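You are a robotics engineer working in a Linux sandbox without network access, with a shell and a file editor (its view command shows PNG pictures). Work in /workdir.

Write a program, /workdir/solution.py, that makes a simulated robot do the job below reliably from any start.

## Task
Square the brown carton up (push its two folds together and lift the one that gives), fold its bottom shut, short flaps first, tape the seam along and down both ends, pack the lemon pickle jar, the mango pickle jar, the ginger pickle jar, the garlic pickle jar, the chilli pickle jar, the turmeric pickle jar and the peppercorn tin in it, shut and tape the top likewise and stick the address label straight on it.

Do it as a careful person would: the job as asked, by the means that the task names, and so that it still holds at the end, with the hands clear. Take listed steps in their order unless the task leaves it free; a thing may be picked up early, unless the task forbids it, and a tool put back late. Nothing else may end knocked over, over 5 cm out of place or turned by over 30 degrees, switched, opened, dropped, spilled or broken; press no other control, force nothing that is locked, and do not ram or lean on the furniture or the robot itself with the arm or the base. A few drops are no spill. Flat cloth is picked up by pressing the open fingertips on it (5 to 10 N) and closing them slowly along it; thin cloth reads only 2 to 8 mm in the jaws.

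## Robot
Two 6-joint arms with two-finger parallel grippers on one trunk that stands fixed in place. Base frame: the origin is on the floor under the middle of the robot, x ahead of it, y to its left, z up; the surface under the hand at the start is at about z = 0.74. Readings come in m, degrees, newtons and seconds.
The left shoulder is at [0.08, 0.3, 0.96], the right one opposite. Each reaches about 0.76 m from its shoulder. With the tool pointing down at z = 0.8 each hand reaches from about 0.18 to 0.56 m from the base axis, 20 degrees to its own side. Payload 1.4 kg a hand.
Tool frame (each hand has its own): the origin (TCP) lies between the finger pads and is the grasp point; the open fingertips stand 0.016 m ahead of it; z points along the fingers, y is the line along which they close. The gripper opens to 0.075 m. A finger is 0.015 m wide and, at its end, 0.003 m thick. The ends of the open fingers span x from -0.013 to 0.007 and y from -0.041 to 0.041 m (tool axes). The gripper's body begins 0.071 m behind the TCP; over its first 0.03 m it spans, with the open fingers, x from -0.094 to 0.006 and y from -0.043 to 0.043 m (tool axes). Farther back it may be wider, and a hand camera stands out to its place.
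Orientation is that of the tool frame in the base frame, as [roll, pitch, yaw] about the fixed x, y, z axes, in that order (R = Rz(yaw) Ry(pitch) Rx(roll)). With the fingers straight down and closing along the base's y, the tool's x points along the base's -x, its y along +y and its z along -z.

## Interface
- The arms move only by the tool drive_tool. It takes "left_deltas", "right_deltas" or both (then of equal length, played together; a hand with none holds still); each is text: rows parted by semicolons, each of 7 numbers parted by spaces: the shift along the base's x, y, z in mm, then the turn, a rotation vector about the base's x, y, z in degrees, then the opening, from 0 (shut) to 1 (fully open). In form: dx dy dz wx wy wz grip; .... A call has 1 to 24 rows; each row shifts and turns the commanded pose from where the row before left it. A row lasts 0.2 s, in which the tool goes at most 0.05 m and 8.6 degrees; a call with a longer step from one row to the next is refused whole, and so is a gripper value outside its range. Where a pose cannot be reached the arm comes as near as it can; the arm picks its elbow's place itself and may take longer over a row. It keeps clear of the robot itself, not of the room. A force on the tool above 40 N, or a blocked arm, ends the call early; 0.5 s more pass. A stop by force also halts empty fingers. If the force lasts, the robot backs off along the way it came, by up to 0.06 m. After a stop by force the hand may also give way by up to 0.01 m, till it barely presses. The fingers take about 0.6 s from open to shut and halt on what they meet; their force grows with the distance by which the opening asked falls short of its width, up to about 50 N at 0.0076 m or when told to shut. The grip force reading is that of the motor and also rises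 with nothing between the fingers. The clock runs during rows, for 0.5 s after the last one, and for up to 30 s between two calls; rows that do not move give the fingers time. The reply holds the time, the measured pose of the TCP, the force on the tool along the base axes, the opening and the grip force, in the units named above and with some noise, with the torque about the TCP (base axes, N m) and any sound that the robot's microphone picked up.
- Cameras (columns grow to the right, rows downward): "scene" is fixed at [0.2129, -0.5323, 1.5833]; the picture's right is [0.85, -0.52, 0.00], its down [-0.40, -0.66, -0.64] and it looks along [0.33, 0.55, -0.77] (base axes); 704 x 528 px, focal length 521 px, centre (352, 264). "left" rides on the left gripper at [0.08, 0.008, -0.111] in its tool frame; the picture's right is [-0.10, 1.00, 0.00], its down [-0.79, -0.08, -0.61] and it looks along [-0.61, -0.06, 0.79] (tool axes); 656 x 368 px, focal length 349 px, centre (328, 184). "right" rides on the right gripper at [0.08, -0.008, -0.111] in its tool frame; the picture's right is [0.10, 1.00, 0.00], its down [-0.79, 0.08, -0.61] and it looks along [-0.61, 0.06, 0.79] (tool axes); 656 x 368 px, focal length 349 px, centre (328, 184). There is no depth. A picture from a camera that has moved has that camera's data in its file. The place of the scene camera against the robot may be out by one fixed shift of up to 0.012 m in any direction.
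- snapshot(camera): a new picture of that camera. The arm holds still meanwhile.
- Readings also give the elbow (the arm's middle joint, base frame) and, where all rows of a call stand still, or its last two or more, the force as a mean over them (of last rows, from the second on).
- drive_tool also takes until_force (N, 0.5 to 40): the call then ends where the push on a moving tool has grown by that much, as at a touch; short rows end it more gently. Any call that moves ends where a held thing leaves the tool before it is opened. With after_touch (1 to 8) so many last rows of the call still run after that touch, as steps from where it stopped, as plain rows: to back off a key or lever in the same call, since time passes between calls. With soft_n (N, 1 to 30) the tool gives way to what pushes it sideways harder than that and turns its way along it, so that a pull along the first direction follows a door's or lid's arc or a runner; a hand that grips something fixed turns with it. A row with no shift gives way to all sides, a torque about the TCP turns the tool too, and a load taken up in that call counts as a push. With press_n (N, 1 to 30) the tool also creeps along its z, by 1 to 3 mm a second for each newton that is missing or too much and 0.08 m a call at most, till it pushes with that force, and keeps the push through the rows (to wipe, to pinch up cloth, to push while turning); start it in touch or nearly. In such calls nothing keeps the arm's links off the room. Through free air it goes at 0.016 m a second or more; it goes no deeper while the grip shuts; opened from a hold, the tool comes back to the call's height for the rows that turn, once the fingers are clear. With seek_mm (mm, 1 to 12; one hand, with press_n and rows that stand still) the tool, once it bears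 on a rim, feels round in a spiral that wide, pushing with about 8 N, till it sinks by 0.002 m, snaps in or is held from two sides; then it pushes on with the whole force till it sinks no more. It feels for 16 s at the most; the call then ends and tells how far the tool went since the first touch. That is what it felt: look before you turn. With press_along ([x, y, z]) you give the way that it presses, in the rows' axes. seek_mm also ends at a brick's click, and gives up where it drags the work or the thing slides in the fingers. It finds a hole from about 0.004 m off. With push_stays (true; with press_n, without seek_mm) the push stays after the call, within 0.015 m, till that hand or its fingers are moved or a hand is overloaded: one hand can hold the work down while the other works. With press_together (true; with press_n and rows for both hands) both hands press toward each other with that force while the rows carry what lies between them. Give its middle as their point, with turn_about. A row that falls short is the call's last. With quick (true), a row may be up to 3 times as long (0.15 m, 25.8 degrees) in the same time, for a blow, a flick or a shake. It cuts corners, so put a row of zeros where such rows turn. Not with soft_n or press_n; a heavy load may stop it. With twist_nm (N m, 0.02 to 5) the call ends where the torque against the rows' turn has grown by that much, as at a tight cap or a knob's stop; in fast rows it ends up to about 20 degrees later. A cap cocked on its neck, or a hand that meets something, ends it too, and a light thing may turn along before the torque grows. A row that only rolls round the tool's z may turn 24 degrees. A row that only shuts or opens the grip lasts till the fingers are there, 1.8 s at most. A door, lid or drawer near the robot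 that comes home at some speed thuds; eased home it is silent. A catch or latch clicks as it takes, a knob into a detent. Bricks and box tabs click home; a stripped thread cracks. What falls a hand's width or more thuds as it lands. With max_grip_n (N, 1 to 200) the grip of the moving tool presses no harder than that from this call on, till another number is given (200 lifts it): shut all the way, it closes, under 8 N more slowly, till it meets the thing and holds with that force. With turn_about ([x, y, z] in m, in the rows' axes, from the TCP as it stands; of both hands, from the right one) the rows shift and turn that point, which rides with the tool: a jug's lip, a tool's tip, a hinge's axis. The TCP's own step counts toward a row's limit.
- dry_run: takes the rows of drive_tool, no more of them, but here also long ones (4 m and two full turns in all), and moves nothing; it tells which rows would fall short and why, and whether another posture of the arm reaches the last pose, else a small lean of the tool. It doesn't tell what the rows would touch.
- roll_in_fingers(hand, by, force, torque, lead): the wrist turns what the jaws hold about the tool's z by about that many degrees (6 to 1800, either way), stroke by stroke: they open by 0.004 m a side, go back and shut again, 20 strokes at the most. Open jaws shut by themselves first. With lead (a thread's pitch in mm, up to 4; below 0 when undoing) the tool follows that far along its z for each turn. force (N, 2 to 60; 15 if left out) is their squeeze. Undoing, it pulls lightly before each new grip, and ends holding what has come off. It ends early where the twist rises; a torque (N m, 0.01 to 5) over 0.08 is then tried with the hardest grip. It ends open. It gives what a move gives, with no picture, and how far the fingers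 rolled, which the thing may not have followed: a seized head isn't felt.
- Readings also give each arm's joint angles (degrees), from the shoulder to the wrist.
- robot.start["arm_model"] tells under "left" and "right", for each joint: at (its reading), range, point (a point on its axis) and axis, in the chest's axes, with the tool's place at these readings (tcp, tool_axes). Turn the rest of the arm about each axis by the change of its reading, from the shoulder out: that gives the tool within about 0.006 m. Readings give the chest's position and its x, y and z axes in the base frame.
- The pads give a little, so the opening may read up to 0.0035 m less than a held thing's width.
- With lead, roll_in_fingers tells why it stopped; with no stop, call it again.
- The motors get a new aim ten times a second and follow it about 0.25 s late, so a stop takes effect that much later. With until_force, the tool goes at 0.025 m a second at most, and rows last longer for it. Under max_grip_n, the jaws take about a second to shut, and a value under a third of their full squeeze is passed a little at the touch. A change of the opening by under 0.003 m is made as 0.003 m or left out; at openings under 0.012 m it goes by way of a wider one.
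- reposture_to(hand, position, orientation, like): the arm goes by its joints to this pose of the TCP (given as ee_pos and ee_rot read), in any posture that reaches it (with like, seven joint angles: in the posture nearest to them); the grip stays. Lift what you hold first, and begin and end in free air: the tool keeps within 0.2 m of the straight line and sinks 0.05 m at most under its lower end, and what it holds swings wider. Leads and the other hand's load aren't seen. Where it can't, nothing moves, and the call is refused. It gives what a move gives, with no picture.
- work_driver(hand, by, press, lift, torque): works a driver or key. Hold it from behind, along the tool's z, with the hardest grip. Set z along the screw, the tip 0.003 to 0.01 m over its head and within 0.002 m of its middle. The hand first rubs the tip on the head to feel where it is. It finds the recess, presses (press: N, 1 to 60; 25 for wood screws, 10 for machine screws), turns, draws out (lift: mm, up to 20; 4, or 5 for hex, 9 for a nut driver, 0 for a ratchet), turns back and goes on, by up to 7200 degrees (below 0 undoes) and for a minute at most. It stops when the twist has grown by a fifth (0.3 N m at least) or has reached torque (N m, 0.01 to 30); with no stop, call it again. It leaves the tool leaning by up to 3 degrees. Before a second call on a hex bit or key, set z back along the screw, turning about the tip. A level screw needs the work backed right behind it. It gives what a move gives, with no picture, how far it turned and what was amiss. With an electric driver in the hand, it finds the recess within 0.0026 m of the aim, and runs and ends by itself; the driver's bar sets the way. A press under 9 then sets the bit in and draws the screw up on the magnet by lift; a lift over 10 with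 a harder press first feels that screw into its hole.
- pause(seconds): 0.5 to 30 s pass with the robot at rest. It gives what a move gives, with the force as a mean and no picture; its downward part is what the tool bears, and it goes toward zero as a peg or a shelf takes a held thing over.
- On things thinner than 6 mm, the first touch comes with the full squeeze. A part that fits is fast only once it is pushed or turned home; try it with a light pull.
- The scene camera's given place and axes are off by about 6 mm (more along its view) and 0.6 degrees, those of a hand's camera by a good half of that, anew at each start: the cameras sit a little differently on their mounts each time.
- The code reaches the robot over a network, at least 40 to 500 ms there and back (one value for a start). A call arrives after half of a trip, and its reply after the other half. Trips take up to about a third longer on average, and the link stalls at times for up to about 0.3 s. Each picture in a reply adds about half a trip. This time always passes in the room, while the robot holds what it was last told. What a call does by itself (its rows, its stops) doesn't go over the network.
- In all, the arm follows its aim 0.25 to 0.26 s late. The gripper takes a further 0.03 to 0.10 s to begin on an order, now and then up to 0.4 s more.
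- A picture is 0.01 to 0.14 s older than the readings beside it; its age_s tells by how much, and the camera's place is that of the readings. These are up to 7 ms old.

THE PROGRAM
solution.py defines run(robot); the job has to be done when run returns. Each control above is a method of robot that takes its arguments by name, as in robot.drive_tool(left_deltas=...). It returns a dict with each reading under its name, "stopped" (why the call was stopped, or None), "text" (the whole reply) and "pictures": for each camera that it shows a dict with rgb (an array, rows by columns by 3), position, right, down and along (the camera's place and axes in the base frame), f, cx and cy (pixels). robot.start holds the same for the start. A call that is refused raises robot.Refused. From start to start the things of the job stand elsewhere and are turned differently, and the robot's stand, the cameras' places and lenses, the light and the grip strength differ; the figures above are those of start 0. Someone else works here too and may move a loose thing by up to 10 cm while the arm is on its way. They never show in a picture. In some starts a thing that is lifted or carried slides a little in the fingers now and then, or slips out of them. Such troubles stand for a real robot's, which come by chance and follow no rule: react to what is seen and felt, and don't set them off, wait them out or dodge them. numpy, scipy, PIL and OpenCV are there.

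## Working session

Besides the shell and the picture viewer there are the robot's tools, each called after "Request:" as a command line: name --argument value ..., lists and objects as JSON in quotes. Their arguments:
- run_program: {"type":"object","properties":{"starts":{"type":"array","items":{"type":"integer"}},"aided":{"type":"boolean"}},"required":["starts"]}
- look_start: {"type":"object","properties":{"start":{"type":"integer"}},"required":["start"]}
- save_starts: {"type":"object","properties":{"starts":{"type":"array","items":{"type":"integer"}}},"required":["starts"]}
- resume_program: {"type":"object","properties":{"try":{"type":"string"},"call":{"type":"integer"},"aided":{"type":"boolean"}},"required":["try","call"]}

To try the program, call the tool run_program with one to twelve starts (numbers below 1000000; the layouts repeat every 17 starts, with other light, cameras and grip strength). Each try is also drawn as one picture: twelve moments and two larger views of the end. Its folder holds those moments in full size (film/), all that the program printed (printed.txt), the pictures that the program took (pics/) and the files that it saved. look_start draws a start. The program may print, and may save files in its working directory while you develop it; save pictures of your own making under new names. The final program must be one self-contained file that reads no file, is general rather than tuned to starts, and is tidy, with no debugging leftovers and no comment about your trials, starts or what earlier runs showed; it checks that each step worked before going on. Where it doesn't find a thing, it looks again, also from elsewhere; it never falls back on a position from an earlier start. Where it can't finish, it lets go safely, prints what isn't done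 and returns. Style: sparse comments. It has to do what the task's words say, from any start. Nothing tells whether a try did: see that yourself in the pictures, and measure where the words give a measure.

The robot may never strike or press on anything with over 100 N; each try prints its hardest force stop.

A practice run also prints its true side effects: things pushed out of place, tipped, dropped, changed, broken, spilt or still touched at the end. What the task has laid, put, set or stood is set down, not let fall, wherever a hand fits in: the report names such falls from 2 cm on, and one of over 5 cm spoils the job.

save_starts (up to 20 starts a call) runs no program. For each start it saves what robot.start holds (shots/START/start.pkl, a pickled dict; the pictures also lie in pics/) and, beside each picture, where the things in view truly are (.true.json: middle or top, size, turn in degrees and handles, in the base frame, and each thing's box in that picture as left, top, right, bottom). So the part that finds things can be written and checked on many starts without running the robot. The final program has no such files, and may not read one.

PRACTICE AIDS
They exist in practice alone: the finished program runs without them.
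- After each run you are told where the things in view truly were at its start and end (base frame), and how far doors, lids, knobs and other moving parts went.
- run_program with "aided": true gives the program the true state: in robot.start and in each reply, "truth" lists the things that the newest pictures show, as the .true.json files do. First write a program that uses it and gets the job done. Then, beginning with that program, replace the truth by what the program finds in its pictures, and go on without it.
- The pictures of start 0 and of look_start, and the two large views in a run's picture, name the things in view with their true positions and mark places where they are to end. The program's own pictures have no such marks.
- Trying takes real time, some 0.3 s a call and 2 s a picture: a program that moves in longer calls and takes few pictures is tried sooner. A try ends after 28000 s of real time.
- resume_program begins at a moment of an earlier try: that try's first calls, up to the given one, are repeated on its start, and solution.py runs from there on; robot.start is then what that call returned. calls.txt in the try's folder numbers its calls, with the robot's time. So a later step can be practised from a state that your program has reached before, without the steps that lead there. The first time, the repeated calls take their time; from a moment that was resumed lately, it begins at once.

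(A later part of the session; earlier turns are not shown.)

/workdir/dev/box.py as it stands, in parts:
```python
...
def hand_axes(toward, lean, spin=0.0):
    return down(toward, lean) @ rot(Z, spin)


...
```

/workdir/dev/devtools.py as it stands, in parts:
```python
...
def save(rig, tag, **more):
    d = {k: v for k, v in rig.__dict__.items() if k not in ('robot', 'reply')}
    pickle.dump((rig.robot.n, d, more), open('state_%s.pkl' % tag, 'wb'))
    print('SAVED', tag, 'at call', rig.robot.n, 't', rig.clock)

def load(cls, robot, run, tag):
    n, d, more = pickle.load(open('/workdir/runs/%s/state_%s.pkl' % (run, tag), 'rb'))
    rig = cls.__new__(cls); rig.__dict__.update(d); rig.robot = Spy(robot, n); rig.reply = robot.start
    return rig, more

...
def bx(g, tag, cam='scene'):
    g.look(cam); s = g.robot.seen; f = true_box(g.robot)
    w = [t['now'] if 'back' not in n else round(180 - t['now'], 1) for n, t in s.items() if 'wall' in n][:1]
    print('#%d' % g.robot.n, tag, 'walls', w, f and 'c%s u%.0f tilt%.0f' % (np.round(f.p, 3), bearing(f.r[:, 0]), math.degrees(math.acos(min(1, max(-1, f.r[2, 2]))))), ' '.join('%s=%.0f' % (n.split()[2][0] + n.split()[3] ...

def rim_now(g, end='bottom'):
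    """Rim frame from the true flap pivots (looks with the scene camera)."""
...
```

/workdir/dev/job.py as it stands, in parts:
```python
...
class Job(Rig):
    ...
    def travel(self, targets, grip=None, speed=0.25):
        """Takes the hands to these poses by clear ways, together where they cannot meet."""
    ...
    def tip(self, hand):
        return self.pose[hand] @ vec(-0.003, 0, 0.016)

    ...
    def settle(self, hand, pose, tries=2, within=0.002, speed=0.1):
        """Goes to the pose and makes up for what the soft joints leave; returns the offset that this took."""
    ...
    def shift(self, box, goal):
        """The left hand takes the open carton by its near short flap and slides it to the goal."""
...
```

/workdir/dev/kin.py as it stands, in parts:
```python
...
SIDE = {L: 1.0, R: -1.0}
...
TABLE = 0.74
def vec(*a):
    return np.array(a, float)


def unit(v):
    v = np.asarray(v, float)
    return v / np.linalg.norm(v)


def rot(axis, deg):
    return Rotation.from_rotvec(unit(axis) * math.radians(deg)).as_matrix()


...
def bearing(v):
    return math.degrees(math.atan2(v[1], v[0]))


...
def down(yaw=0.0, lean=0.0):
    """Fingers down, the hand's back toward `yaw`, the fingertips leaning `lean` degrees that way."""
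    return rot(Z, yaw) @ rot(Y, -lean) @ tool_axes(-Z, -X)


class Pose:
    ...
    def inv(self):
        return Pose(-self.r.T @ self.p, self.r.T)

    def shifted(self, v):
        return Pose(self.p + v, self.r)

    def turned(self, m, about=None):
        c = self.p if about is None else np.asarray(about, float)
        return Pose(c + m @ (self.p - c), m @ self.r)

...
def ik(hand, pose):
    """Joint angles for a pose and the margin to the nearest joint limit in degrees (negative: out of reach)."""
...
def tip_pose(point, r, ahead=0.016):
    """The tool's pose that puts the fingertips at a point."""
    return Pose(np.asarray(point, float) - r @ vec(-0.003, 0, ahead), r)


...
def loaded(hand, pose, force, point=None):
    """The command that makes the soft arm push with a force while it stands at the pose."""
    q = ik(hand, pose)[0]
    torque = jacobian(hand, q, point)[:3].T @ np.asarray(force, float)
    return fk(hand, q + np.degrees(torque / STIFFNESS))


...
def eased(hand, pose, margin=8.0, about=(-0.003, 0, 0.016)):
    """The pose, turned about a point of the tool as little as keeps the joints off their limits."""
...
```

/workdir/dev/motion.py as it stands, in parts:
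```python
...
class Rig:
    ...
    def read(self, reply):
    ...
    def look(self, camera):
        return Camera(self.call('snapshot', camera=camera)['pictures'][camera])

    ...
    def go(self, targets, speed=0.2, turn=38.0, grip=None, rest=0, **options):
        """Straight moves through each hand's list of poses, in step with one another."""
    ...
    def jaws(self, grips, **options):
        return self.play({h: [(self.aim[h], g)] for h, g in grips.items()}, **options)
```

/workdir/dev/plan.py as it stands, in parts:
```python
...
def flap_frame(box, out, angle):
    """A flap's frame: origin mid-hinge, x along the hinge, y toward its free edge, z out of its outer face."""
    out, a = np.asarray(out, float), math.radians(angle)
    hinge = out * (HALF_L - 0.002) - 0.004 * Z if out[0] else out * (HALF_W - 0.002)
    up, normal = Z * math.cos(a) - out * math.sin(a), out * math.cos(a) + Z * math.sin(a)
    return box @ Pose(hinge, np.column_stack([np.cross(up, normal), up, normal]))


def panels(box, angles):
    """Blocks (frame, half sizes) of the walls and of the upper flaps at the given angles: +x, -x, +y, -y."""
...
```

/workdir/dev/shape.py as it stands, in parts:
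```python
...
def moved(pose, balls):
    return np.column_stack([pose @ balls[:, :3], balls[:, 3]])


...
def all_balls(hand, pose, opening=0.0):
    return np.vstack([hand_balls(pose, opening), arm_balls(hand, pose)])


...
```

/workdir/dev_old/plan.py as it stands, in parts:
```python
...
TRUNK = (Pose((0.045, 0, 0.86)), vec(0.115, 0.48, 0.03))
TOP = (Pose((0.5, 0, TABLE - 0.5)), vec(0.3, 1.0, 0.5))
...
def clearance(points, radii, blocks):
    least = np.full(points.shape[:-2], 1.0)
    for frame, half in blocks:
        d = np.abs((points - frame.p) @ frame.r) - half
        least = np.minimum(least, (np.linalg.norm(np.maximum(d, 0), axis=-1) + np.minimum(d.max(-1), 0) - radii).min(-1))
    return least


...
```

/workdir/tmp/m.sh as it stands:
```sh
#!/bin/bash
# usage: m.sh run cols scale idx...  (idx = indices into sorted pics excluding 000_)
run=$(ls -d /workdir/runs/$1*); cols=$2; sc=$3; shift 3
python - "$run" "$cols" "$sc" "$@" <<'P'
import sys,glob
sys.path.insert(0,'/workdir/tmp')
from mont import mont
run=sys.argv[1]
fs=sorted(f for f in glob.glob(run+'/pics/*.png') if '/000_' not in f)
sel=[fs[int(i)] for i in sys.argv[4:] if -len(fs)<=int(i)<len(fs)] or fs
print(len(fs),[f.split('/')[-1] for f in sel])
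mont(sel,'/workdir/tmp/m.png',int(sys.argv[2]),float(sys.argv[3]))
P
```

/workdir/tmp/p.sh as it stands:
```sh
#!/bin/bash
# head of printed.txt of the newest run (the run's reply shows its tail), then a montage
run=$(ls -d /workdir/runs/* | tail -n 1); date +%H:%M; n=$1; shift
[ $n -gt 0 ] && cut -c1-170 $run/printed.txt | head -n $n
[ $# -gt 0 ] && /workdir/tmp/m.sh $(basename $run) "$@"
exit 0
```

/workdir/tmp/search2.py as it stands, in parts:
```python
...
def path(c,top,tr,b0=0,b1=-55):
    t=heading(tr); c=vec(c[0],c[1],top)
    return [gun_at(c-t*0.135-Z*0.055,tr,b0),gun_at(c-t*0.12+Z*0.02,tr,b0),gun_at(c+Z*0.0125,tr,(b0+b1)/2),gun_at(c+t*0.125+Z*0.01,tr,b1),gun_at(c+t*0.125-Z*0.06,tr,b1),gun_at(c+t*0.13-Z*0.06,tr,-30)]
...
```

```bash
cd /workdir; cat > dev/jars.py <<'E'
from plan import *

# Places in the carton (along, across), the lean of the hand, and the side to which its camera points.
SLOTS = [(-0.077, 0, 35, X), (0.077, 0, 0, X), (-0.039, 0.047, 0, Y), (-0.039, -0.047, 0, -Y),
         (0.039, 0.047, 0, Y), (0.039, -0.047, 0, -Y), (0.002, 0, 0, X)]
FLOOR = TABLE + 0.009


def jar_block(top):
    return Pose(top * vec(1, 1, 0.5) + Z * TABLE / 2), vec(0.023, 0.023, (top[2] - TABLE) / 2)


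def jar_gap(balls, tops):
    """The least distance of balls from standing jars, each given by the middle of its lid."""
    if not len(tops):
        return 1.0
    d = balls[:, None, :3] - np.asarray(tops)
    return (np.hypot(np.maximum(np.hypot(d[..., 0], d[..., 1]) - 0.025, 0), np.maximum(d[..., 2], 0)) - balls[:, 3:]).min()


def jar_grips(hand, top, others, blocks, leans, deep=0.004):
    """Ways to hold a standing jar, the best first, as (score, pose)."""
    out = bearing(top - vec(0.06, 0.3 * SIDE[hand], 0))
    ways = []
    for lean in leans:
        for yaw in np.arange(-105, 106, 15) if lean == 0 else np.arange(-45, 46, 15):
            pose = Pose(top - Z * (deep + 0.00022 * lean), down(out + yaw, lean))
            poses = (pose, pose.shifted(0.035 * Z - 0.01 * pose.r[:, 2]))
            reach = min(ik(hand, p)[1] for p in poses)
            if reach > 3:
                balls = np.vstack([all_balls(hand, p, 0.072) for p in poses])
                room = min(jar_gap(balls, others), clearance(balls[:, :3], balls[:, 3], blocks + [TOP, TRUNK]))
                ways.append((min(reach / 12, room / 0.014, 1) - 0.002 * lean - 0.0003 * abs(yaw), pose))
    return sorted(ways, key=lambda way: -way[0])
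E
cat > solution.py <<'E'
import sys; sys.path.insert(0,'/workdir/dev')
from job import *
from devtools import *
def run(robot):
    g,m=load(Job,robot,'066_start6','upright'); g.held={}
    g.blocks={}; box=rim_now(g); g.blocks={'box':(box.shifted(-0.008*Z),vec(0.11,0.08,0.088))}
    g.travel({R:Pose((0.2,-0.55,0.98),down(-60))})
    goal=Pose((0.375,0.05,box.p[2]),rot(Z,143)); g.shift(box,goal); box=rim_now(g); print(box.p,bearing(box.r[:,0]))
    jars={'lemon':vec(0.26,0.24,.81),'garlic':vec(0.402,0.403,.81),'chilli':vec(0.566,0.22,.81),'ginger':vec(0.609,0.344,.81),'turmeric':vec(0.604,0.131,.81),'peppercorn':vec(0.643,0.263,.792)}
    def truth(name):
        for c in (L,'scene'):
            g.look(c)
            for n,t in g.robot.seen.items():
                if n.startswith(name): return vec(*t['centre']),t['tilt']
        return vec(0,0,0),-1
    def grab(name,top,leans,deep):
        for k in range(4):
            g.blocks['it']=jar_block(top)
            ways=jar_grips(L,top,list(jars.values()),[bb],leans,deep)
            if not ways or ways[0][0]<0.3: return top,None
            s,pose=ways[0]; above=pose.shifted(0.035*Z-0.01*pose.r[:,2])
            g.travel({L:above},grip={L:1}); bias=g.settle(L,above,1)
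            c,_=truth(name); new=c*vec(1,1,0)+top*Z
            if np.linalg.norm(new-top)>0.004: print('  moved',new-top); top=new; continue
            g.go({L:pose.shifted(bias)},speed=0.08); g.jaws({L:0},max_grip_n=30); at=g.pose[L]; g.look(L)
            g.go({L:g.aim[L].shifted(0.02*Z)},speed=0.08,rest=1)
            print(name,'score %.2f lean %.0f w%.4f'%(s,math.degrees(math.acos(-pose.r[2,2])),g.width[L]))
            if g.width[L]>0.035: del g.blocks['it']; return top,at
            g.go({L:above},grip={L:1})
    for name,(sx,sy,lean,cam) in zip(list(jars),SLOTS[:5]+SLOTS[6:]):
        top=jars.pop(name); bb=(box.shifted(-0.008*Z),vec(0.11,0.08,0.088)); deep=-0.005 if name=='peppercorn' else 0.004
        g.blocks={'box':bb,**{k:jar_block(v) for k,v in jars.items()}}
        top,at=grab(name,top,(lean,),deep)
        if at is None:
            top,at=grab(name,top,(0,20,35,50),0.004)
            new=vec(0.5,0.31,top[2]); spin=rot(Z,bearing(new-vec(0.06,0.3,0))-bearing(-at.r[:,0]))
            end=at.turned(spin,top).shifted(new-top); g.held={L:np.array([[0,0,0.01,0.03],[0.02*at.r[2,0]*-1,0,0.035,0.03]])}
            g.go({L:g.aim[L].shifted(0.07*Z)}); g.travel({L:end.shifted(0.09*Z)}); g.held={}
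            bias=g.settle(L,end.shifted(0.015*Z),1); g.go({L:end.shifted(bias-0.002*Z)},speed=0.05,rest=1); g.jaws({L:1}); g.go({L:g.aim[L].shifted(0.04*Z-0.01*end.r[:,2])})
            c,tl=truth(name); print('  staged',np.round((c-new)[:2]*1000),tl)
            top,at=grab(name,c*vec(1,1,0)+top*Z,(lean,),deep)
        drop=at.p[2]-TABLE; g.held={L:moved(Pose(r=at.r.T),np.array([[0,0,-0.015,0.027],[0,0,0.02-drop,0.03]]))}
        g.go({L:g.aim[L].shifted(0.07*Z-0.03*unit((top-vec(0.06,0.3,0))*vec(1,1,0)))})
        r=down(bearing(-box.r@cam),lean); P=lambda x,y,z:Pose(box@vec(x,y,0)*vec(1,1,0)+Z*(z+drop),r)
        ins=(0.85*sx,0.7*sy)
        g.travel({L:P(*ins,0.94)}); g.look(L); g.go({L:P(*ins,0.85)},speed=0.12)
        bias=g.settle(L,P(sx,sy,0.832)); c,tl=truth(name); print('  hover',np.round((box.inv()@c)[:2]*1000-vec(sx,sy)*1000),tl)
        g.go({L:P(sx,sy,max(FLOOR,0.814-drop-0.01*(lean>0))).shifted(bias)},speed=0.06,rest=1); z=g.pose[L].p[2]-drop
        g.jaws({L:(g.width[L]+0.011)/0.075}); g.held={}; g.go({L:[P(sx,sy,0.79).shifted(bias),P(*ins,0.83),P(*ins,0.89)]},speed=0.12)
        c,tl=truth(name); box=rim_now(g); print('  placed',np.round((box.inv()@c)[:2]*1000-vec(sx,sy)*1000),tl,'z cmd %.3f ->%.3f'%(z,c[2]),'box',box.p[:2],'%.1f'%bearing(box.r[:,0]))
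    g.look(L); g.shift(box,Pose((0.47,-0.06,box.p[2]),rot(Z,146))); bx(g,'shifted'); save(g,'packed')
E
```

```text
(no output)
```

Request:
resume_program --try "066_start6" --call 299 --aided true

```text
start 6: the program ran to its end; ended at 719 s after 196 calls; force stops 0; side effects: pc mango on the floor; pc mango was dropped, not set down; picture: runs/068_start6/film.png
truly, at the start (base frame, m): brown carton middle [0.435, 0.03, 0.742], turned -90.0 degrees; lemon pickle jar middle [0.26, 0.24, 0.775], turned -124.0 degrees; brown carton inside top [0.393, 0.03, 0.823], turned -90.0 degrees; mango pickle jar middle [0.376, 0.186, 0.775], turned -51.0 degrees; ginger pickle jar middle [0.609, 0.344, 0.775], turned -44.0 degrees; garlic pickle jar middle [0.402, 0.403, 0.775], turned 85.0 degrees; chilli pickle jar middle [0.565, 0.22, 0.775], turned 149.0 degrees; turmeric pickle jar middle [0.604, 0.131, 0.775], turned -24.0 degrees; peppercorn tin middle [0.643, 0.263, 0.766], turned 78.0 degrees; address label middle [0.65, -0.31, 0.815], turned -90.0 degrees; brown carton back bottom flap middle [0.346, -0.13, 0.751], turned to 0.0 degrees (shut 90.0, open 0.0); brown carton front bottom flap middle [0.346, 0.03, 0.742], turned to 0.0 degrees (shut 90.0, open 0.0); brown carton left bottom flap middle [0.35, 0.06, 0.748], turned to 0.0 degrees (shut 90.0, open 0.0); brown carton right bottom flap middle [0.35, -0.16, 0.745], turned to -0.0 degrees (shut 90.0, open 0.0); brown carton back wall middle [0.435, -0.13, 0.751], turned to 178.0 degrees (shut 90.0, open 0.0); brown carton left wall middle [0.435, 0.06, 0.748], turned to 2.0 degrees (shut 90.0, open 0.0)
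truly, at the end (base frame, m): brown carton middle [0.408, -0.125, 0.79], turned 140.0 degrees; lemon pickle jar middle [0.522, -0.107, 0.782], turned -97.0 degrees; mango pickle jar middle [0.23, 0.473, 0.025], turned -90.0 degrees; ginger pickle jar middle [0.529, -0.052, 0.782], turned 174.0 degrees; garlic pickle jar middle [0.412, -0.022, 0.782], turned 29.0 degrees; chilli pickle jar middle [0.461, -0.126, 0.782], turned 105.0 degrees; turmeric pickle jar middle [0.411, -0.089, 0.781], turned 38.0 degrees; peppercorn tin middle [0.46, -0.064, 0.77], turned 42.0 degrees; address label middle [0.65, -0.31, 0.815], turned -90.0 degrees; brown carton right top flap middle [0.374, 0.009, 0.875], turned to 1.2 degrees (shut 90.0, open 0.0); brown carton front top flap middle [0.408, -0.124, 0.879], turned to 1.1 degrees (shut 90.0, open 0.0); brown carton back top flap middle [0.512, 0.001, 0.879], turned to 0.5 degrees (shut 90.0, open 0.0); brown carton right wall middle [0.374, 0.01, 0.79], turned to 90.0 degrees (shut 90.0, open 0.0); brown carton back wall middle [0.512, 0.001, 0.79], turned to 90.0 degrees (shut 90.0, open 0.0); brown carton left top flap middle [0.547, -0.133, 0.875], turned to -1.2 degrees (shut 90.0, open 0.0); brown carton front bottom flap middle [0.434, -0.093, 0.742], turned to 90.2 degrees (shut 90.0, open 0.0)
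truly, parts that move: brown carton back bottom flap turns from 90 (shut) to 0 (open) degrees: 0 at the start, 0 to 90.6 on the way, 90.3 at the end; brown carton front bottom flap turns from 90 (shut) to 0 (open) degrees: 0 at the start, 0 to 90.6 on the way, 90.2 at the end; brown carton left bottom flap turns from 90 (shut) to 0 (open) degrees: 0 at the start, 0 to 95.3 on the way, 90 at the end; brown carton right bottom flap turns from 90 (shut) to 0 (open) degrees: -0 at the start, -0 to 96.2 on the way, 89.9 at the end; brown carton back wall turns from 90 (shut) to 0 (open) degrees: 178 at the start, 90 to 178 on the way, 90 at the end; brown carton left wall turns from 90 (shut) to 0 (open) degrees: 2 at the start, 2 to 90 on the way, 90 at the end; brown carton front top flap turns from 90 (shut) to 0 (open) degrees: 1.2 at the start, 1.1 to 1.2 on the way, 1.1 at the end; brown carton left top flap turns from 90 (shut) to 0 (open) degrees: 0.9 at the start, -4.8 to 0.9 on the way, -1.2 at the end
[0.374  0.0395 0.8374] 138.65222278030635
lemon score 0.92 lean 35 w0.0456
  hover [-1.  1.] 5
  placed [-2. -3.] 4 z cmd 0.758 ->0.784 box [0.3775 0.0335] 140.3
garlic score 1.00 lean 0 w0.0462
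  hover [-12.   2.] 1
  placed [-12.  -0.] 3 z cmd 0.760 ->0.785 box [0.3775 0.0335] 140.3
chilli score 0.47 lean 0 w0.0459
  hover [ 1. -1.] 2
  placed [-1.  1.] 0 z cmd 0.752 ->0.782 box [0.3775 0.0335] 140.3
  moved [0.028 0.073 0.   ]
ginger score 0.93 lean 35 w0.0462
  staged [1. 1.] 0
ginger score 1.00 lean 0 w0.0462
  hover [-7.  3.] 4
  placed [-9. -3.] 0 z cmd 0.753 ->0.782 box [0.3775 0.0335] 140.3
turmeric score 0.93 lean 35 w0.0459
  staged [-2.  2.] 0
turmeric score 1.00 lean 0 w0.0459
  hover [-5.  3.] 2
  placed [-18.   3.] 10 z cmd 0.754 ->0.781 box [0.3775 0.033 ] 140.3
peppercorn score 0.93 lean 35 w0.0425
  staged [1. 0.] 0
peppercorn score 1.00 lean 0 w0.0418
  hover [-4.  3.] 1
  placed [-3.  2.] 0 z cmd 0.757 ->0.770 box [0.3775 0.033 ] 140.3
#495 shifted walls [90.0] c[ 0.458 -0.061  0.79 ] u-40 tilt1 bt=0 ft=1 rb=90 rt=1 
SAVED packed at call 495 t 718.5
```

```bash
cd /workdir; tmp/p.sh 0 2 1.0 -2 -1; cat tmp/mont.py | head -20
```

```text
01:52
51 ['565_left.png', '574_scene.png']
import sys
from PIL import Image
def mont(files,out,cols=2,scale=1.0):
    ims=[Image.open(f).convert('RGB') if isinstance(f,str) else f for f in files]
    w=max(i.width for i in ims);h=max(i.height for i in ims)
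    rows=(len(ims)+cols-1)//cols
    M=Image.new('RGB',(w*cols,h*rows))
    for k,i in enumerate(ims): M.paste(i,((k%cols)*w,(k//cols)*h))
    if scale!=1: M=M.resize((int(M.width*scale),int(M.height*scale)),Image.LANCZOS)
    M.save(out)
if __name__=='__main__':
    mont(sys.argv[4:],sys.argv[1],int(sys.argv[2]),float(sys.argv[3]))
```

View /workdir/tmp/m.png

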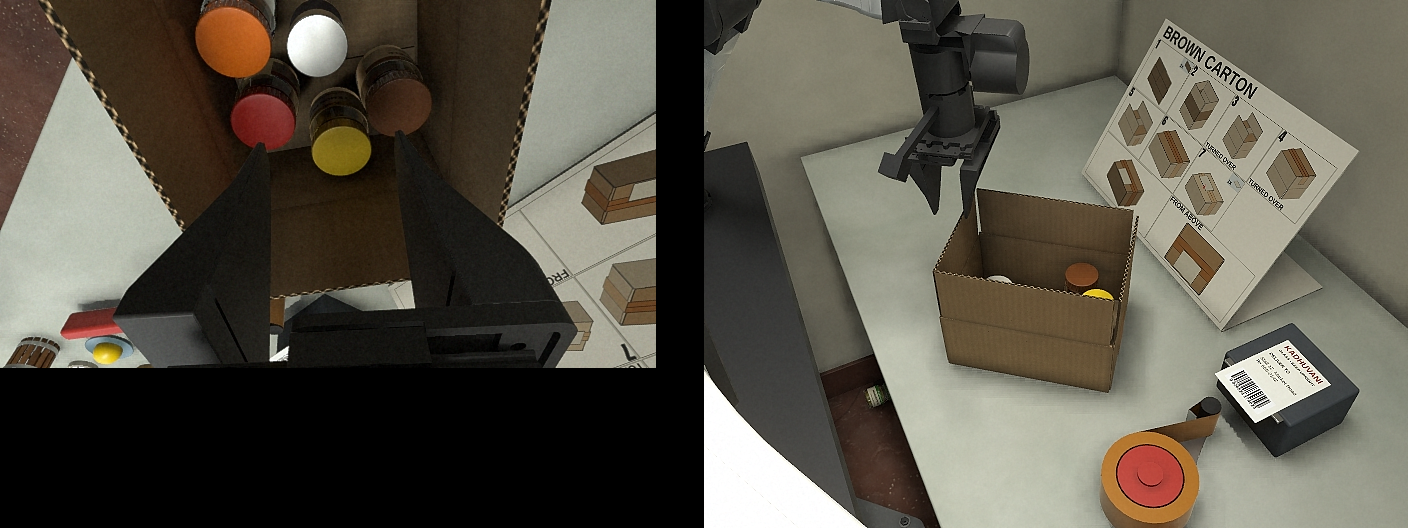

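```bash
cd /workdir; python - <<'E'
from PIL import Image
import glob
a=Image.open('runs/068_start6/pics/574_scene.png').crop((370,140,570,320)).resize((800,720),Image.LANCZOS)
b=Image.open('runs/068_start6/pics/574_scene.png').crop((490,310,670,470)).resize((810,720),Image.LANCZOS)
M=Image.new('RGB',(1610,720)); M.paste(a,(0,0)); M.paste(b,(800,0)); M.resize((1300,581),Image.LANCZOS).save('tmp/m.png')
E
python - <<'E'
import json
d=json.load(open('/workdir/shots/6/pics/000_scene.true.json')) if False else None
import glob
f=glob.glob('/workdir/shots/6/**/*scene*.true.json',recursive=True); print(f)
d=json.load(open(f[0]))
for t in (d if isinstance(d,list) else d.get('things',d)):
    if any(k in t['name'] for k in ('label','leaflet','gun','goal')): print(t)
E
```

```text
['/workdir/shots/6/pics/000_scene.true.json']
{'name': 'address label', 'centre': [0.65, -0.31, 0.815], 'size': [0.076, 0.114, 0.0], 'yaw': -90.0, 'tilt': 0, 'foot_top_z': [0.814, 0.816], 'box': [511, 340, 627, 423]}
```

View /workdir/tmp/m.png

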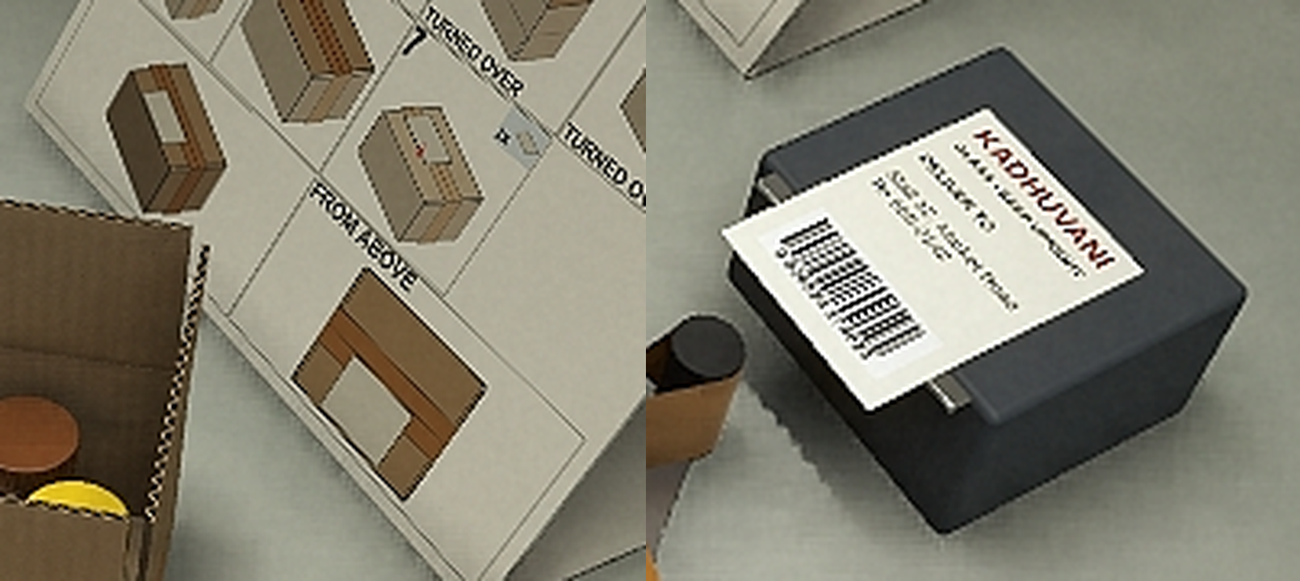

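```bash
cd /workdir; cat > tmp/t.py <<'E'
import sys; sys.path.insert(0,'dev')
from job import *
np.set_printoptions(precision=3,suppress=True)
for c,seam in (((0.458,-0.061),140),((0.47,-0.06),146),((0.445,-0.06),146)):
  box=Pose((*c,0.838),rot(Z,seam))
  for lean in (12,):
    rR=down(seam-90,lean); pad=vec(-0.003,0.0385,0.016); pad[1]*=-np.sign((box.r.T@rR)[0,1])
    Rp=[Pose(flap_frame(box,-X,a)@vec(0,0.068,0.004)+box.r@Y*0.042-rR@pad,rR) for a in (0,30,60,95)]
    print(c,seam,'R',[round(ik(R,p)[1]) for p in Rp],box.inv()@Rp[-1].p)
    Rb=all_balls(R,Rp[-1],0.075)
    for ll in (50,58,65):
        Lp=[tip_pose(flap_frame(box,X,a)@vec(0,0.05,0.004)-0.015*box.r[:,1],down(seam+180,ll)) for a in (0,45,100)]
        b=all_balls(L,Lp[-1]); print('  L',ll,[round(ik(L,p)[1]) for p in Lp],'gap %.3f'%gap(b,Rb),'box %.3f'%clearance(b[20:,:3],b[20:,3],panels(box,(100,100,0,0))[4:]+[TOP,TRUNK]))
    for tw,ll,sp in ((150,55,0),(150,65,0),(135,60,0),(165,60,0),(150,60,40),(150,60,-40),(150,60,90),(150,60,-90)):
        Lp=[tip_pose(flap_frame(box,-Y,a)@vec(0,0.06,0.004)+0.06*box.r[:,0],hand_axes(seam+tw,ll,sp)) for a in (0,30,60,90)]
        out=[]
        for p,a in zip(Lp,(0,30,60,90)):
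            b=all_balls(L,p); k=np.linalg.norm(b[:,:3]-p.p,axis=1)>0.03
            out.append((round(ik(L,p)[1]),round(1000*gap(b,Rb)),round(1000*clearance(b[k,:3],b[k,3],panels(box,(90,90,0,a))+[TOP]))))
        print('  far',tw,ll,sp,out)
E
python tmp/t.py
```

```text
(0.458, -0.061) 140 R [21, 27, 34, 42] [-0.001  0.048  0.009]
  L 50 [43, 50, 51] gap 0.008 box 0.016
  L 58 [34, 42, 43] gap 0.021 box 0.018
  L 65 [27, 35, 38] gap 0.033 box 0.023
  far 150 55 0 [(50, 65, 12), (53, 40, 22), (56, 28, 30), (54, 26, 27)]
  far 150 65 0 [(43, 66, 10), (47, 41, 21), (48, 35, 24), (46, 39, 17)]
  far 135 60 0 [(35, 66, 18), (37, 41, 28), (39, 33, 32), (40, 33, 22)]
  far 165 60 0 [(51, 65, 3), (48, 39, 13), (46, 29, 21), (43, 31, 22)]
  far 150 60 40 [(48, 65, 5), (49, 41, 15), (46, 32, 22), (44, 38, 18)]
  far 150 60 -40 [(44, 67, 16), (47, 41, 26), (50, 35, 31), (51, 40, 18)]
  far 150 60 90 [(-1, 65, -6), (3, 41, 3), (6, 39, 10), (7, 51, 12)]
  far 150 60 -90 [(42, 62, 20), (45, 38, 28), (47, 38, 25), (49, 48, 12)]
(0.47, -0.06) 146 R [11, 22, 31, 39] [-0.001  0.048  0.009]
  L 50 [45, 52, 54] gap 0.008 box 0.016
  L 58 [36, 44, 46] gap 0.021 box 0.018
  L 65 [30, 37, 40] gap 0.033 box 0.023
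  far 150 55 0 [(55, 65, 12), (58, 40, 22), (55, 28, 30), (53, 26, 27)]
  far 150 65 0 [(49, 66, 10), (49, 41, 21), (46, 35, 24), (45, 39, 17)]
  far 135 60 0 [(39, 66, 18), (42, 41, 28), (44, 33, 32), (45, 33, 22)]
  far 165 60 0 [(49, 65, 3), (48, 39, 13), (46, 29, 21), (44, 31, 22)]
  far 150 60 40 [(49, 65, 5), (47, 41, 15), (45, 32, 22), (43, 38, 18)]
  far 150 60 -40 [(49, 67, 16), (53, 41, 26), (53, 35, 31), (51, 40, 18)]
  far 150 60 90 [(5, 65, -6), (9, 41, 3), (12, 39, 10), (13, 51, 12)]
  far 150 60 -90 [(47, 62, 20), (50, 38, 28), (52, 38, 25), (50, 48, 12)]
(0.445, -0.06) 146 R [22, 27, 34, 43] [-0.001  0.048  0.009]
  L 50 [41, 48, 49] gap 0.008 box 0.016
  L 58 [32, 39, 41] gap 0.021 box 0.018
  L 65 [26, 33, 35] gap 0.033 box 0.023
  far 150 55 0 [(55, 65, 12), (52, 40, 22), (50, 28, 30), (47, 26, 27)]
  far 150 65 0 [(45, 66, 10), (43, 41, 21), (41, 35, 24), (39, 39, 17)]
  far 135 60 0 [(40, 66, 18), (43, 41, 28), (45, 33, 32), (46, 33, 22)]
  far 165 60 0 [(44, 65, 3), (42, 39, 13), (41, 29, 21), (39, 31, 22)]
  far 150 60 40 [(44, 65, 5), (42, 41, 15), (40, 32, 22), (38, 38, 18)]
  far 150 60 -40 [(50, 67, 16), (50, 41, 26), (47, 35, 31), (45, 40, 18)]
  far 150 60 90 [(7, 65, -6), (11, 41, 3), (13, 39, 10), (14, 51, 12)]
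  far 150 60 -90 [(48, 62, 20), (48, 38, 28), (45, 38, 25), (44, 48, 12)]
```

```bash
cd /workdir; cat > solution.py <<'E'
import sys; sys.path.insert(0,'/workdir/dev')
from job import *
from devtools import *
def run(robot):
    g,m=load(Job,robot,'068_start6','packed'); g.held={}
    box=rim_now(g); seam=bearing(box.r[:,0]); print(box.p,seam)
    g.blocks={'box':(box.shifted(-0.008*Z),vec(0.11,0.08,0.088))}
    def lb(a,r=0.056,off=0.004,F=0):
        f=flap_frame(box,X,a)
        return loaded(L,tip_pose(f@vec(0,r,off)-0.012*box.r[:,1],down(seam+180,62)),-F*f.r[:,2])
    rR=down(seam-90,12); pad=vec(-0.003,0.0385,0.016); pad[1]*=-np.sign((box.r.T@rR)[0,1])
    def ra(a,r=0.068,off=0.004,F=0):
        f=flap_frame(box,-X,a)
        return loaded(R,eased(R,Pose(f@vec(0,r,off)+0.04*box.r[:,1]-rR@pad,rR),8),-F*f.r[:,2])
    g.travel({L:lb(0,off=0.03),R:ra(0,0.11,0.015)},grip={L:0,R:1}); bx(g,'ready')
    g.go({L:[lb(0,off=0.01),lb(25,F=2),lb(50,F=3),lb(75,0.052,F=3),lb(97,0.05,F=3)]},speed=0.08,rest=1); bx(g,'B'); print(box.inv()@g.tip(L))
    g.go({R:[ra(0,0.062,0.015),ra(15,0.064,F=1),ra(40,0.066,F=3),ra(65,F=3),ra(93,F=4)]},speed=0.08,rest=1); bx(g,'A'); print(box.inv()@g.tip(R)); g.look(R)
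    g.go({L:[lb(80,0.05,0.01),lb(60,0.04,0.04)]},speed=0.1); bx(g,'L off'); print(box.inv()@g.tip(R))
    save(g,'pressed',box=box)
    def on(h,a,r=0.062,off=0.004,F=0):
        o,s,x={L:(-Y,0.055,hand_axes(seam+140,60,-20)),R:(Y,0.0,down(seam-78,48))}[h]; f=flap_frame(box,o,a)
        return loaded(h,eased(h,tip_pose(f@vec(0,r,off)+s*box.r[:,0],x),14),-F*unit(f.r[:,2]+0.3*Z))
    g.blocks={'a%d'%i:b for i,b in enumerate(panels(box,(90,90,0,0)))}
    g.travel({L:on(L,0,off=0.025)}); bx(g,'far ready')
    for a,F in ((10,6),(30,8),(50,8),(70,9),(90,11)):
        g.go({L:on(L,a,F=F)},speed=0.08,rest=1); bx(g,'far %d'%a)
    g.go({R:g.pose[R].shifted(0.1*Z-0.02*rR[:,2])},speed=0.12); bx(g,'R off')
    g.go({L:[on(L,58,F=2),on(L,40,0.066,0.01),on(L,10,0.09,0.01)]},speed=0.1); bx(g,'L off')
    g.blocks={'a%d'%i:b for i,b in enumerate(panels(box,(90,90,0,45)))}
    g.travel({R:on(R,0,off=0.025)},grip={R:0})
    for a,F in ((10,6),(30,8),(50,8),(70,9),(90,11)):
        g.go({R:on(R,a,F=F)},speed=0.08,rest=1); bx(g,'near %d'%a)
    g.go({R:[on(R,58,F=2),on(R,40,0.066,0.01),on(R,10,0.09,0.01)]},speed=0.1); bx(g,'R off')
    save(g,'long',box=box)
E
```

```text
(no output)
```

Request:
resume_program --try "068_start6" --call 495 --aided true

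```text
start 6: the program ran to its end; ended at 770 s after 39 calls; force stops 2, the hardest at 41 N; side effects: pc mango on the floor; pc carton back top is still touched; pc mango was dropped, not set down; picture: runs/069_start6/film.png
truly, at the start (base frame, m): brown carton middle [0.435, 0.03, 0.742], turned -90.0 degrees; lemon pickle jar middle [0.26, 0.24, 0.775], turned -124.0 degrees; brown carton inside top [0.393, 0.03, 0.823], turned -90.0 degrees; mango pickle jar middle [0.376, 0.186, 0.775], turned -51.0 degrees; ginger pickle jar middle [0.609, 0.344, 0.775], turned -44.0 degrees; garlic pickle jar middle [0.402, 0.403, 0.775], turned 85.0 degrees; chilli pickle jar middle [0.565, 0.22, 0.775], turned 149.0 degrees; turmeric pickle jar middle [0.604, 0.131, 0.775], turned -24.0 degrees; peppercorn tin middle [0.643, 0.263, 0.766], turned 78.0 degrees; address label middle [0.65, -0.31, 0.815], turned -90.0 degrees; brown carton back bottom flap middle [0.346, -0.13, 0.751], turned to 0.0 degrees (shut 90.0, open 0.0); brown carton front bottom flap middle [0.346, 0.03, 0.742], turned to 0.0 degrees (shut 90.0, open 0.0); brown carton left bottom flap middle [0.35, 0.06, 0.748], turned to 0.0 degrees (shut 90.0, open 0.0); brown carton right bottom flap middle [0.35, -0.16, 0.745], turned to -0.0 degrees (shut 90.0, open 0.0); brown carton back wall middle [0.435, -0.13, 0.751], turned to 178.0 degrees (shut 90.0, open 0.0); brown carton left wall middle [0.435, 0.06, 0.748], turned to 2.0 degrees (shut 90.0, open 0.0)
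truly, at the end (base frame, m): brown carton middle [0.51, -0.093, 0.79], turned 159.0 degrees; mango pickle jar middle [0.23, 0.473, 0.025], turned -90.0 degrees; ginger pickle jar middle [0.598, 0.014, 0.782], turned -166.0 degrees; garlic pickle jar middle [0.479, 0.007, 0.782], turned 50.0 degrees; chilli pickle jar middle [0.558, -0.078, 0.782], turned 125.0 degrees; turmeric pickle jar middle [0.502, -0.058, 0.781], turned 63.0 degrees; peppercorn tin middle [0.538, -0.017, 0.769], turned 62.0 degrees; address label middle [0.65, -0.31, 0.815], turned -90.0 degrees; brown carton back top flap middle [0.565, 0.06, 0.879], turned to 1.5 degrees (shut 90.0, open 0.0); brown carton right top flap middle [0.466, 0.012, 0.855], turned to 58.7 degrees (shut 90.0, open 0.0); brown carton front top flap middle [0.51, -0.092, 0.879], turned to 1.2 degrees (shut 90.0, open 0.0); brown carton back wall middle [0.565, 0.061, 0.79], turned to 90.9 degrees (shut 90.0, open 0.0); brown carton right wall middle [0.433, 0.024, 0.79], turned to 89.1 degrees (shut 90.0, open 0.0); brown carton left top flap middle [0.643, -0.056, 0.875], turned to -1.2 degrees (shut 90.0, open 0.0); brown carton left wall middle [0.642, -0.055, 0.79], turned to 89.1 degrees (shut 90.0, open 0.0); red tape gun middle [0.443, -0.374, 0.769], turned 50.0 degrees
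truly, parts that move: brown carton back bottom flap turns from 90 (shut) to 0 (open) degrees: 0 at the start, 0 to 90.6 on the way, 90 at the end; brown carton front bottom flap turns from 90 (shut) to 0 (open) degrees: 0 at the start, 0 to 90.6 on the way, 90.2 at the end; brown carton left bottom flap turns from 90 (shut) to 0 (open) degrees: 0 at the start, 0 to 95.3 on the way, 89.7 at the end; brown carton right bottom flap turns from 90 (shut) to 0 (open) degrees: -0 at the start, -0 to 96.2 on the way, 89.7 at the end; brown carton back wall turns from 90 (shut) to 0 (open) degrees: 178 at the start, 90 to 178 on the way, 90.9 at the end; brown carton left wall turns from 90 (shut) to 0 (open) degrees: 2 at the start, 2 to 90 on the way, 89.1 at the end; brown carton front top flap turns from 90 (shut) to 0 (open) degrees: 1.2 at the start, 1.1 to 6.1 on the way, 1.2 at the end; brown carton left top flap turns from 90 (shut) to 0 (open) degrees: 0.9 at the start, -4.8 to 0.9 on the way, -1.2 at the end
[ 0.46   -0.0615  0.8375] 140.71059313749967
#498 ready walls [90.0] c[ 0.459 -0.061  0.79 ] u-39 tilt0 bt=0 ft=1 lt=-1 rb=90 rt=1 
#500 B walls [90.0] c[ 0.476 -0.076  0.79 ] u-40 tilt0 bt=0 ft=1 lt=-1 rb=90 rt=74 
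[ 0.0532 -0.0112  0.0125]
#502 A walls [90.0] c[ 0.475 -0.076  0.79 ] u-40 tilt0 bt=0 fb=90 ft=1 rb=90 rt=98 
[-0.0038  0.0434 -0.0089]
#505 L off walls [90.0] c[ 0.477 -0.077  0.79 ] u-40 tilt0 bt=0 ft=1 lb=90 lt=-1 rt=98 
[-0.0036  0.0434 -0.0091]
SAVED pressed at call 505 t 734.2
#507 far ready walls [90.0] c[ 0.477 -0.077  0.79 ] u-40 tilt0 bt=0 ft=1 lb=90 lt=-1 rt=99 
#509 far 10 walls [90.0] c[ 0.477 -0.077  0.79 ] u-40 tilt0 bt=10 ft=1 lb=90 lt=-1 rt=99 
#511 far 30 walls [90.0] c[ 0.477 -0.077  0.79 ] u-40 tilt0 bt=14 ft=1 lb=90 lt=-1 rt=99 
#513 far 50 walls [90.0] c[ 0.477 -0.077  0.79 ] u-40 tilt0 bt=13 ft=1 lb=90 lt=-1 rt=99 
#515 far 70 walls [90.0] c[ 0.468 -0.086  0.79 ] u-37 tilt0 bt=8 ft=1 lb=90 lt=-1 rt=99 
#517 far 90 walls [90.0] c[ 0.468 -0.086  0.79 ] u-37 tilt0 bt=4 ft=1 lb=90 lt=-1 rt=99 
#519 R off walls [90.0] c[ 0.46  -0.091  0.79 ] u-34 tilt1 bb=90 bt=2 ft=1 lt=-1 rt=59 
#521 L off walls [90.0] c[ 0.449 -0.098  0.79 ] u-28 tilt1 bb=90 bt=2 ft=1 lt=-1 rt=58 
#524 near 10 walls [89.9] c[ 0.472 -0.069  0.79 ] u-31 tilt0 bt=4 ft=5 lt=-1 rt=59 
#526 near 30 walls [89.9] c[ 0.484 -0.057  0.79 ] u-31 tilt0 bt=5 ft=5 lt=-1 rt=59 
#528 near 50 walls [89.8] c[ 0.492 -0.049  0.79 ] u-30 tilt0 bt=4 ft=5 lt=-1 rt=59 
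  [529 drive_tool] stopped in row 2 (right hand): the force on the tool passed its limit at 41 N (the readings are from after the stop); the commanded pose is now the me 
#530 near 70 walls [89.4] c[ 0.497 -0.045  0.79 ] u-30 tilt0 bt=3 ft=4 lt=-1 rt=59 
  [531 drive_tool] stopped in row 10 (right hand): the force on the tool passed its limit at 40 N (the readings are from after the stop); the commanded pose is now the m 
#532 near 90 walls [89.1] c[ 0.538 -0.016  0.79 ] u-20 tilt0 bt=1 ft=6 lt=-1 rt=59 
#534 R off walls [89.1] c[ 0.538 -0.016  0.79 ] u-20 tilt0 bt=2 ft=1 lt=-1 rt=59 
SAVED long at call 534 t 769.2
```

```bash
cd /workdir; cat > solution.py <<'E'
import sys; sys.path.insert(0,'/workdir/dev')
from job import *
from devtools import *
def run(robot):
    g,m=load(Job,robot,'068_start6','packed'); g.held={}
    box=rim_now(g); seam=bearing(box.r[:,0]); print(box.p,seam)
    g.blocks={'box':(box.shifted(-0.008*Z),vec(0.11,0.08,0.088))}
    def lb(a,r=0.06,off=0.004,F=0):
        f=flap_frame(box,X,a)
        return loaded(L,tip_pose(f@vec(0,r,off)-0.012*box.r[:,1],down(seam+180,62)),-F*f.r[:,2])
    rR=down(seam-90,12); pad=vec(-0.003,0.0385,0.016); pad[1]*=-np.sign((box.r.T@rR)[0,1])
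    def ra(a,r=0.066,off=0.004,F=0):
        f=flap_frame(box,-X,a)
        return loaded(R,eased(R,Pose(f@vec(0,r,off)+0.04*box.r[:,1]-rR@pad,rR),8),-F*f.r[:,2])
    g.travel({L:lb(0,off=0.03),R:ra(0,0.11,0.03)},grip={L:0,R:1})
    g.go({L:lb(0,off=0.01),R:ra(0,0.062,0.02)},speed=0.1); bx(g,'ready'); print(box.inv()@g.tip(L),box.inv()@(g.pose[R]@pad))
    for a,b in ((20,12),(45,30),(75,50),(97,65)):
        g.go({L:lb(a,0.06-a*0.0001,F=3),R:ra(b,F=3)},speed=0.08); bx(g,'%d %d'%(a,b))
    g.go({R:[ra(93,F=4),ra(100,F=12)]},speed=0.08,rest=1); bx(g,'A'); print(box.inv()@g.tip(L),box.inv()@g.tip(R)); g.look(R)
    g.go({L:[lb(80,0.05,0.01),lb(60,0.04,0.04)]},speed=0.1); bx(g,'L off'); print(box.inv()@g.tip(R))
    save(g,'pressed',box=box)
    def on(h,a,r=0.062,off=0.004,F=0):
        o,s,x={L:(-Y,0.055,hand_axes(seam+140,60,-20)),R:(Y,-0.03,down(seam-78,48))}[h]; f=flap_frame(box,o,a)
        return loaded(h,eased(h,tip_pose(f@vec(0,r,off)+s*box.r[:,0],x),14),-F*unit(f.r[:,2]+0.3*Z))
    g.blocks={'a%d'%i:b for i,b in enumerate(panels(box,(90,90,0,0)))}
    g.travel({L:on(L,0,off=0.025)}); bx(g,'far ready')
    for a,F in ((10,6),(30,8),(50,8),(70,9),(90,14)):
        g.go({L:on(L,a,F=F)},speed=0.08,rest=1); bx(g,'far %d'%a)
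    g.go({R:g.pose[R].shifted(0.1*Z-0.02*rR[:,2])},speed=0.12); bx(g,'R off')
    g.blocks={'a%d'%i:b for i,b in enumerate(panels(box,(90,90,0,90)))}
    g.travel({R:on(R,0,off=0.025)},grip={R:0})
    for a,F in ((10,6),(30,8),(50,8),(70,9),(90,11)):
        g.go({R:on(R,a,F=F)},speed=0.08,rest=1); bx(g,'near %d'%a)
    g.go({h:[on(h,58,F=2),on(h,40,0.066,0.01),on(h,10,0.09,0.01)] for h in (L,R)},speed=0.1); bx(g,'off')
    save(g,'long',box=box)
E
```

```text
(no output)
```

Request:
resume_program --try "068_start6" --call 495 --aided true

```text
start 6: the program ran to its end; ended at 768 s after 44 calls; force stops 0; side effects: pc mango on the floor; pc mango was dropped, not set down; picture: runs/070_start6/film.png
truly, at the start (base frame, m): brown carton middle [0.435, 0.03, 0.742], turned -90.0 degrees; lemon pickle jar middle [0.26, 0.24, 0.775], turned -124.0 degrees; brown carton inside top [0.393, 0.03, 0.823], turned -90.0 degrees; mango pickle jar middle [0.376, 0.186, 0.775], turned -51.0 degrees; ginger pickle jar middle [0.609, 0.344, 0.775], turned -44.0 degrees; garlic pickle jar middle [0.402, 0.403, 0.775], turned 85.0 degrees; chilli pickle jar middle [0.565, 0.22, 0.775], turned 149.0 degrees; turmeric pickle jar middle [0.604, 0.131, 0.775], turned -24.0 degrees; peppercorn tin middle [0.643, 0.263, 0.766], turned 78.0 degrees; address label middle [0.65, -0.31, 0.815], turned -90.0 degrees; brown carton back bottom flap middle [0.346, -0.13, 0.751], turned to 0.0 degrees (shut 90.0, open 0.0); brown carton front bottom flap middle [0.346, 0.03, 0.742], turned to 0.0 degrees (shut 90.0, open 0.0); brown carton left bottom flap middle [0.35, 0.06, 0.748], turned to 0.0 degrees (shut 90.0, open 0.0); brown carton right bottom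 flap middle [0.35, -0.16, 0.745], turned to -0.0 degrees (shut 90.0, open 0.0); brown carton back wall middle [0.435, -0.13, 0.751], turned to 178.0 degrees (shut 90.0, open 0.0); brown carton left wall middle [0.435, 0.06, 0.748], turned to 2.0 degrees (shut 90.0, open 0.0)
truly, at the end (base frame, m): brown carton middle [0.448, -0.141, 0.79], turned 171.0 degrees; lemon pickle jar middle [0.537, -0.068, 0.782], turned -67.0 degrees; brown carton inside top [0.461, -0.06, 0.748], turned 171.0 degrees; mango pickle jar middle [0.23, 0.473, 0.025], turned -90.0 degrees; ginger pickle jar middle [0.516, -0.017, 0.782], turned -156.0 degrees; garlic pickle jar middle [0.399, -0.049, 0.782], turned 60.0 degrees; chilli pickle jar middle [0.494, -0.115, 0.782], turned 136.0 degrees; turmeric pickle jar middle [0.433, -0.109, 0.781], turned 75.0 degrees; peppercorn tin middle [0.463, -0.06, 0.769], turned 73.0 degrees; address label middle [0.65, -0.31, 0.815], turned -90.0 degrees; brown carton back top flap middle [0.474, 0.019, 0.879], turned to 1.5 degrees (shut 90.0, open 0.0); brown carton front top flap middle [0.449, -0.14, 0.879], turned to 1.4 degrees (shut 90.0, open 0.0); brown carton right top flap middle [0.381, -0.048, 0.861], turned to 48.9 degrees (shut 90.0, open 0.0); brown carton back wall middle [0.474, 0.02, 0.79], turned to 90.0 degrees (shut 90.0, open 0.0); brown carton left top flap middle [0.537, -0.072, 0.854], turned to 60.0 degrees (shut 90.0, open 0.0); brown carton right wall middle [0.351, -0.043, 0.79], turned to 90.0 degrees (shut 90.0, open 0.0)
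truly, parts that move: brown carton back bottom flap turns from 90 (shut) to 0 (open) degrees: 0 at the start, 0 to 90 on the way, 90 at the end; brown carton front bottom flap turns from 90 (shut) to 0 (open) degrees: 0 at the start, 0 to 90.2 on the way, 90 at the end; brown carton left bottom flap turns from 90 (shut) to 0 (open) degrees: 0 at the start, 0 to 0 on the way, 0 at the end; brown carton right bottom flap turns from 90 (shut) to 0 (open) degrees: -0 at the start, -0 to 89.9 on the way, 89.7 at the end; brown carton back wall turns from 90 (shut) to 0 (open) degrees: 178 at the start, 90 to 178 on the way, 90 at the end; brown carton left wall turns from 90 (shut) to 0 (open) degrees: 2 at the start, 2 to 90 on the way, 90 at the end; brown carton right top flap turns from 90 (shut) to 0 (open) degrees: 1.1 at the start, 1.1 to 87.6 on the way, 48.9 at the end; brown carton front top flap turns from 90 (shut) to 0 (open) degrees: 1.1 at the start, 1.1 to 3.7 on the way, 1.4 at the end
[ 0.46   -0.0615  0.8375] 140.71059313749967
#499 ready walls [90.0] c[ 0.46  -0.062  0.79 ] u-39 tilt0 bt=0 ft=1 lt=-1 rt=1 
[ 0.124  -0.0116  0.0551] [-0.1306  0.0402  0.0557]
#501 20 12 walls [90.0] c[ 0.46  -0.062  0.79 ] u-39 tilt0 bt=0 ft=1 lt=9 rt=15 
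#503 45 30 walls [90.0] c[ 0.459 -0.061  0.79 ] u-39 tilt0 bt=0 ft=1 lt=14 rb=90 rt=42 
#505 75 50 walls [90.0] c[ 0.459 -0.061  0.79 ] u-39 tilt0 bt=0 ft=1 lt=27 rb=90 rt=74 
#507 97 65 walls [90.0] c[ 0.459 -0.061  0.79 ] u-39 tilt0 bt=0 ft=1 lt=54 rb=90 rt=88 
#509 A walls [90.0] c[ 0.459 -0.062  0.79 ] u-39 tilt1 bt=0 fb=90 ft=1 lt=101 rt=88 
[ 0.0551 -0.0112  0.0046] [-0.0231  0.0381 -0.0093]
#512 L off walls [90.0] c[ 0.459 -0.063  0.789] u-39 tilt1 fb=90 ft=1 lt=101 rt=49 
[-0.023   0.0381 -0.0094]
SAVED pressed at call 512 t 737.1
#514 far ready walls [90.0] c[ 0.459 -0.062  0.79 ] u-39 tilt1 bt=0 fb=90 ft=1 lt=101 rt=49 
#516 far 10 walls [90.0] c[ 0.459 -0.063  0.79 ] u-39 tilt1 bt=4 fb=90 ft=1 lt=101 rt=49 
#518 far 30 walls [90.0] c[ 0.45  -0.068  0.79 ] u-35 tilt1 bt=4 fb=90 ft=1 lt=101 rt=49 
#520 far 50 walls [90.0] c[ 0.45  -0.068  0.79 ] u-35 tilt1 bt=4 fb=90 ft=1 lt=101 rt=49 
#522 far 70 walls [90.0] c[ 0.449 -0.069  0.79 ] u-35 tilt1 bt=4 fb=90 ft=1 lt=101 rt=49 
#524 far 90 walls [90.0] c[ 0.449 -0.069  0.79 ] u-34 tilt0 bb=90 bt=4 fb=90 ft=1 lt=101 
#526 R off walls [90.0] c[ 0.448 -0.068  0.79 ] u-33 tilt1 bb=90 bt=4 ft=1 rt=49 
#529 near 10 walls [90.0] c[ 0.442 -0.075  0.79 ] u-30 tilt0 bb=90 bt=3 ft=4 rb=90 rt=49 
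#531 near 30 walls [90.0] c[ 0.446 -0.075  0.79 ] u-29 tilt1 bb=90 bt=3 ft=4 lt=60 rt=49 
#533 near 50 walls [90.0] c[ 0.456 -0.069  0.79 ] u-24 tilt1 bb=90 bt=3 ft=4 rt=49 
#535 near 70 walls [90.0] c[ 0.463 -0.064  0.79 ] u-20 tilt1 bb=90 bt=3 ft=4 rt=49 
#537 near 90 walls [90.0] c[ 0.475 -0.058  0.79 ] u-15 tilt1 bb=90 bt=4 ft=4 lt=60 
#539 off walls [90.0] c[ 0.461 -0.06   0.79 ] u-9 tilt0 bt=2 ft=1 lt=60 rt=49 
SAVED long at call 539 t 767.9
```

```bash
cd /workdir; python - <<'E'
s=open('solution.py').read()
old=s[s.index("    for a,b in ((20,12)"):s.index("    g.go({L:[lb(80")]
new='''    bias=np.zeros(3)
    for a,b in ((20,12),(45,30),(75,50),(101,70),(101,78),(101,80)):
        g.go({L:lb(a,0.06-a*0.0001,F=4),R:ra(b,0.069,F=4).shifted(bias)},speed=0.08); bx(g,'%d %d'%(a,b))
        miss=ra(b,0.069).p-g.pose[R].p; print('   ',box.r.T@miss)
        bias+=0.6*miss*vec(1,1,0)
    g.go({R:[ra(93,0.069,F=4).shifted(bias*0.7),ra(100,0.069,F=10).shifted(bias*0.5)]},speed=0.08,rest=1); bx(g,'A'); print(box.inv()@g.tip(L),box.inv()@g.tip(R)); g.look(R)
'''
open('solution.py','w').write(s.replace(old,new))
E
```

```text
(no output)
```

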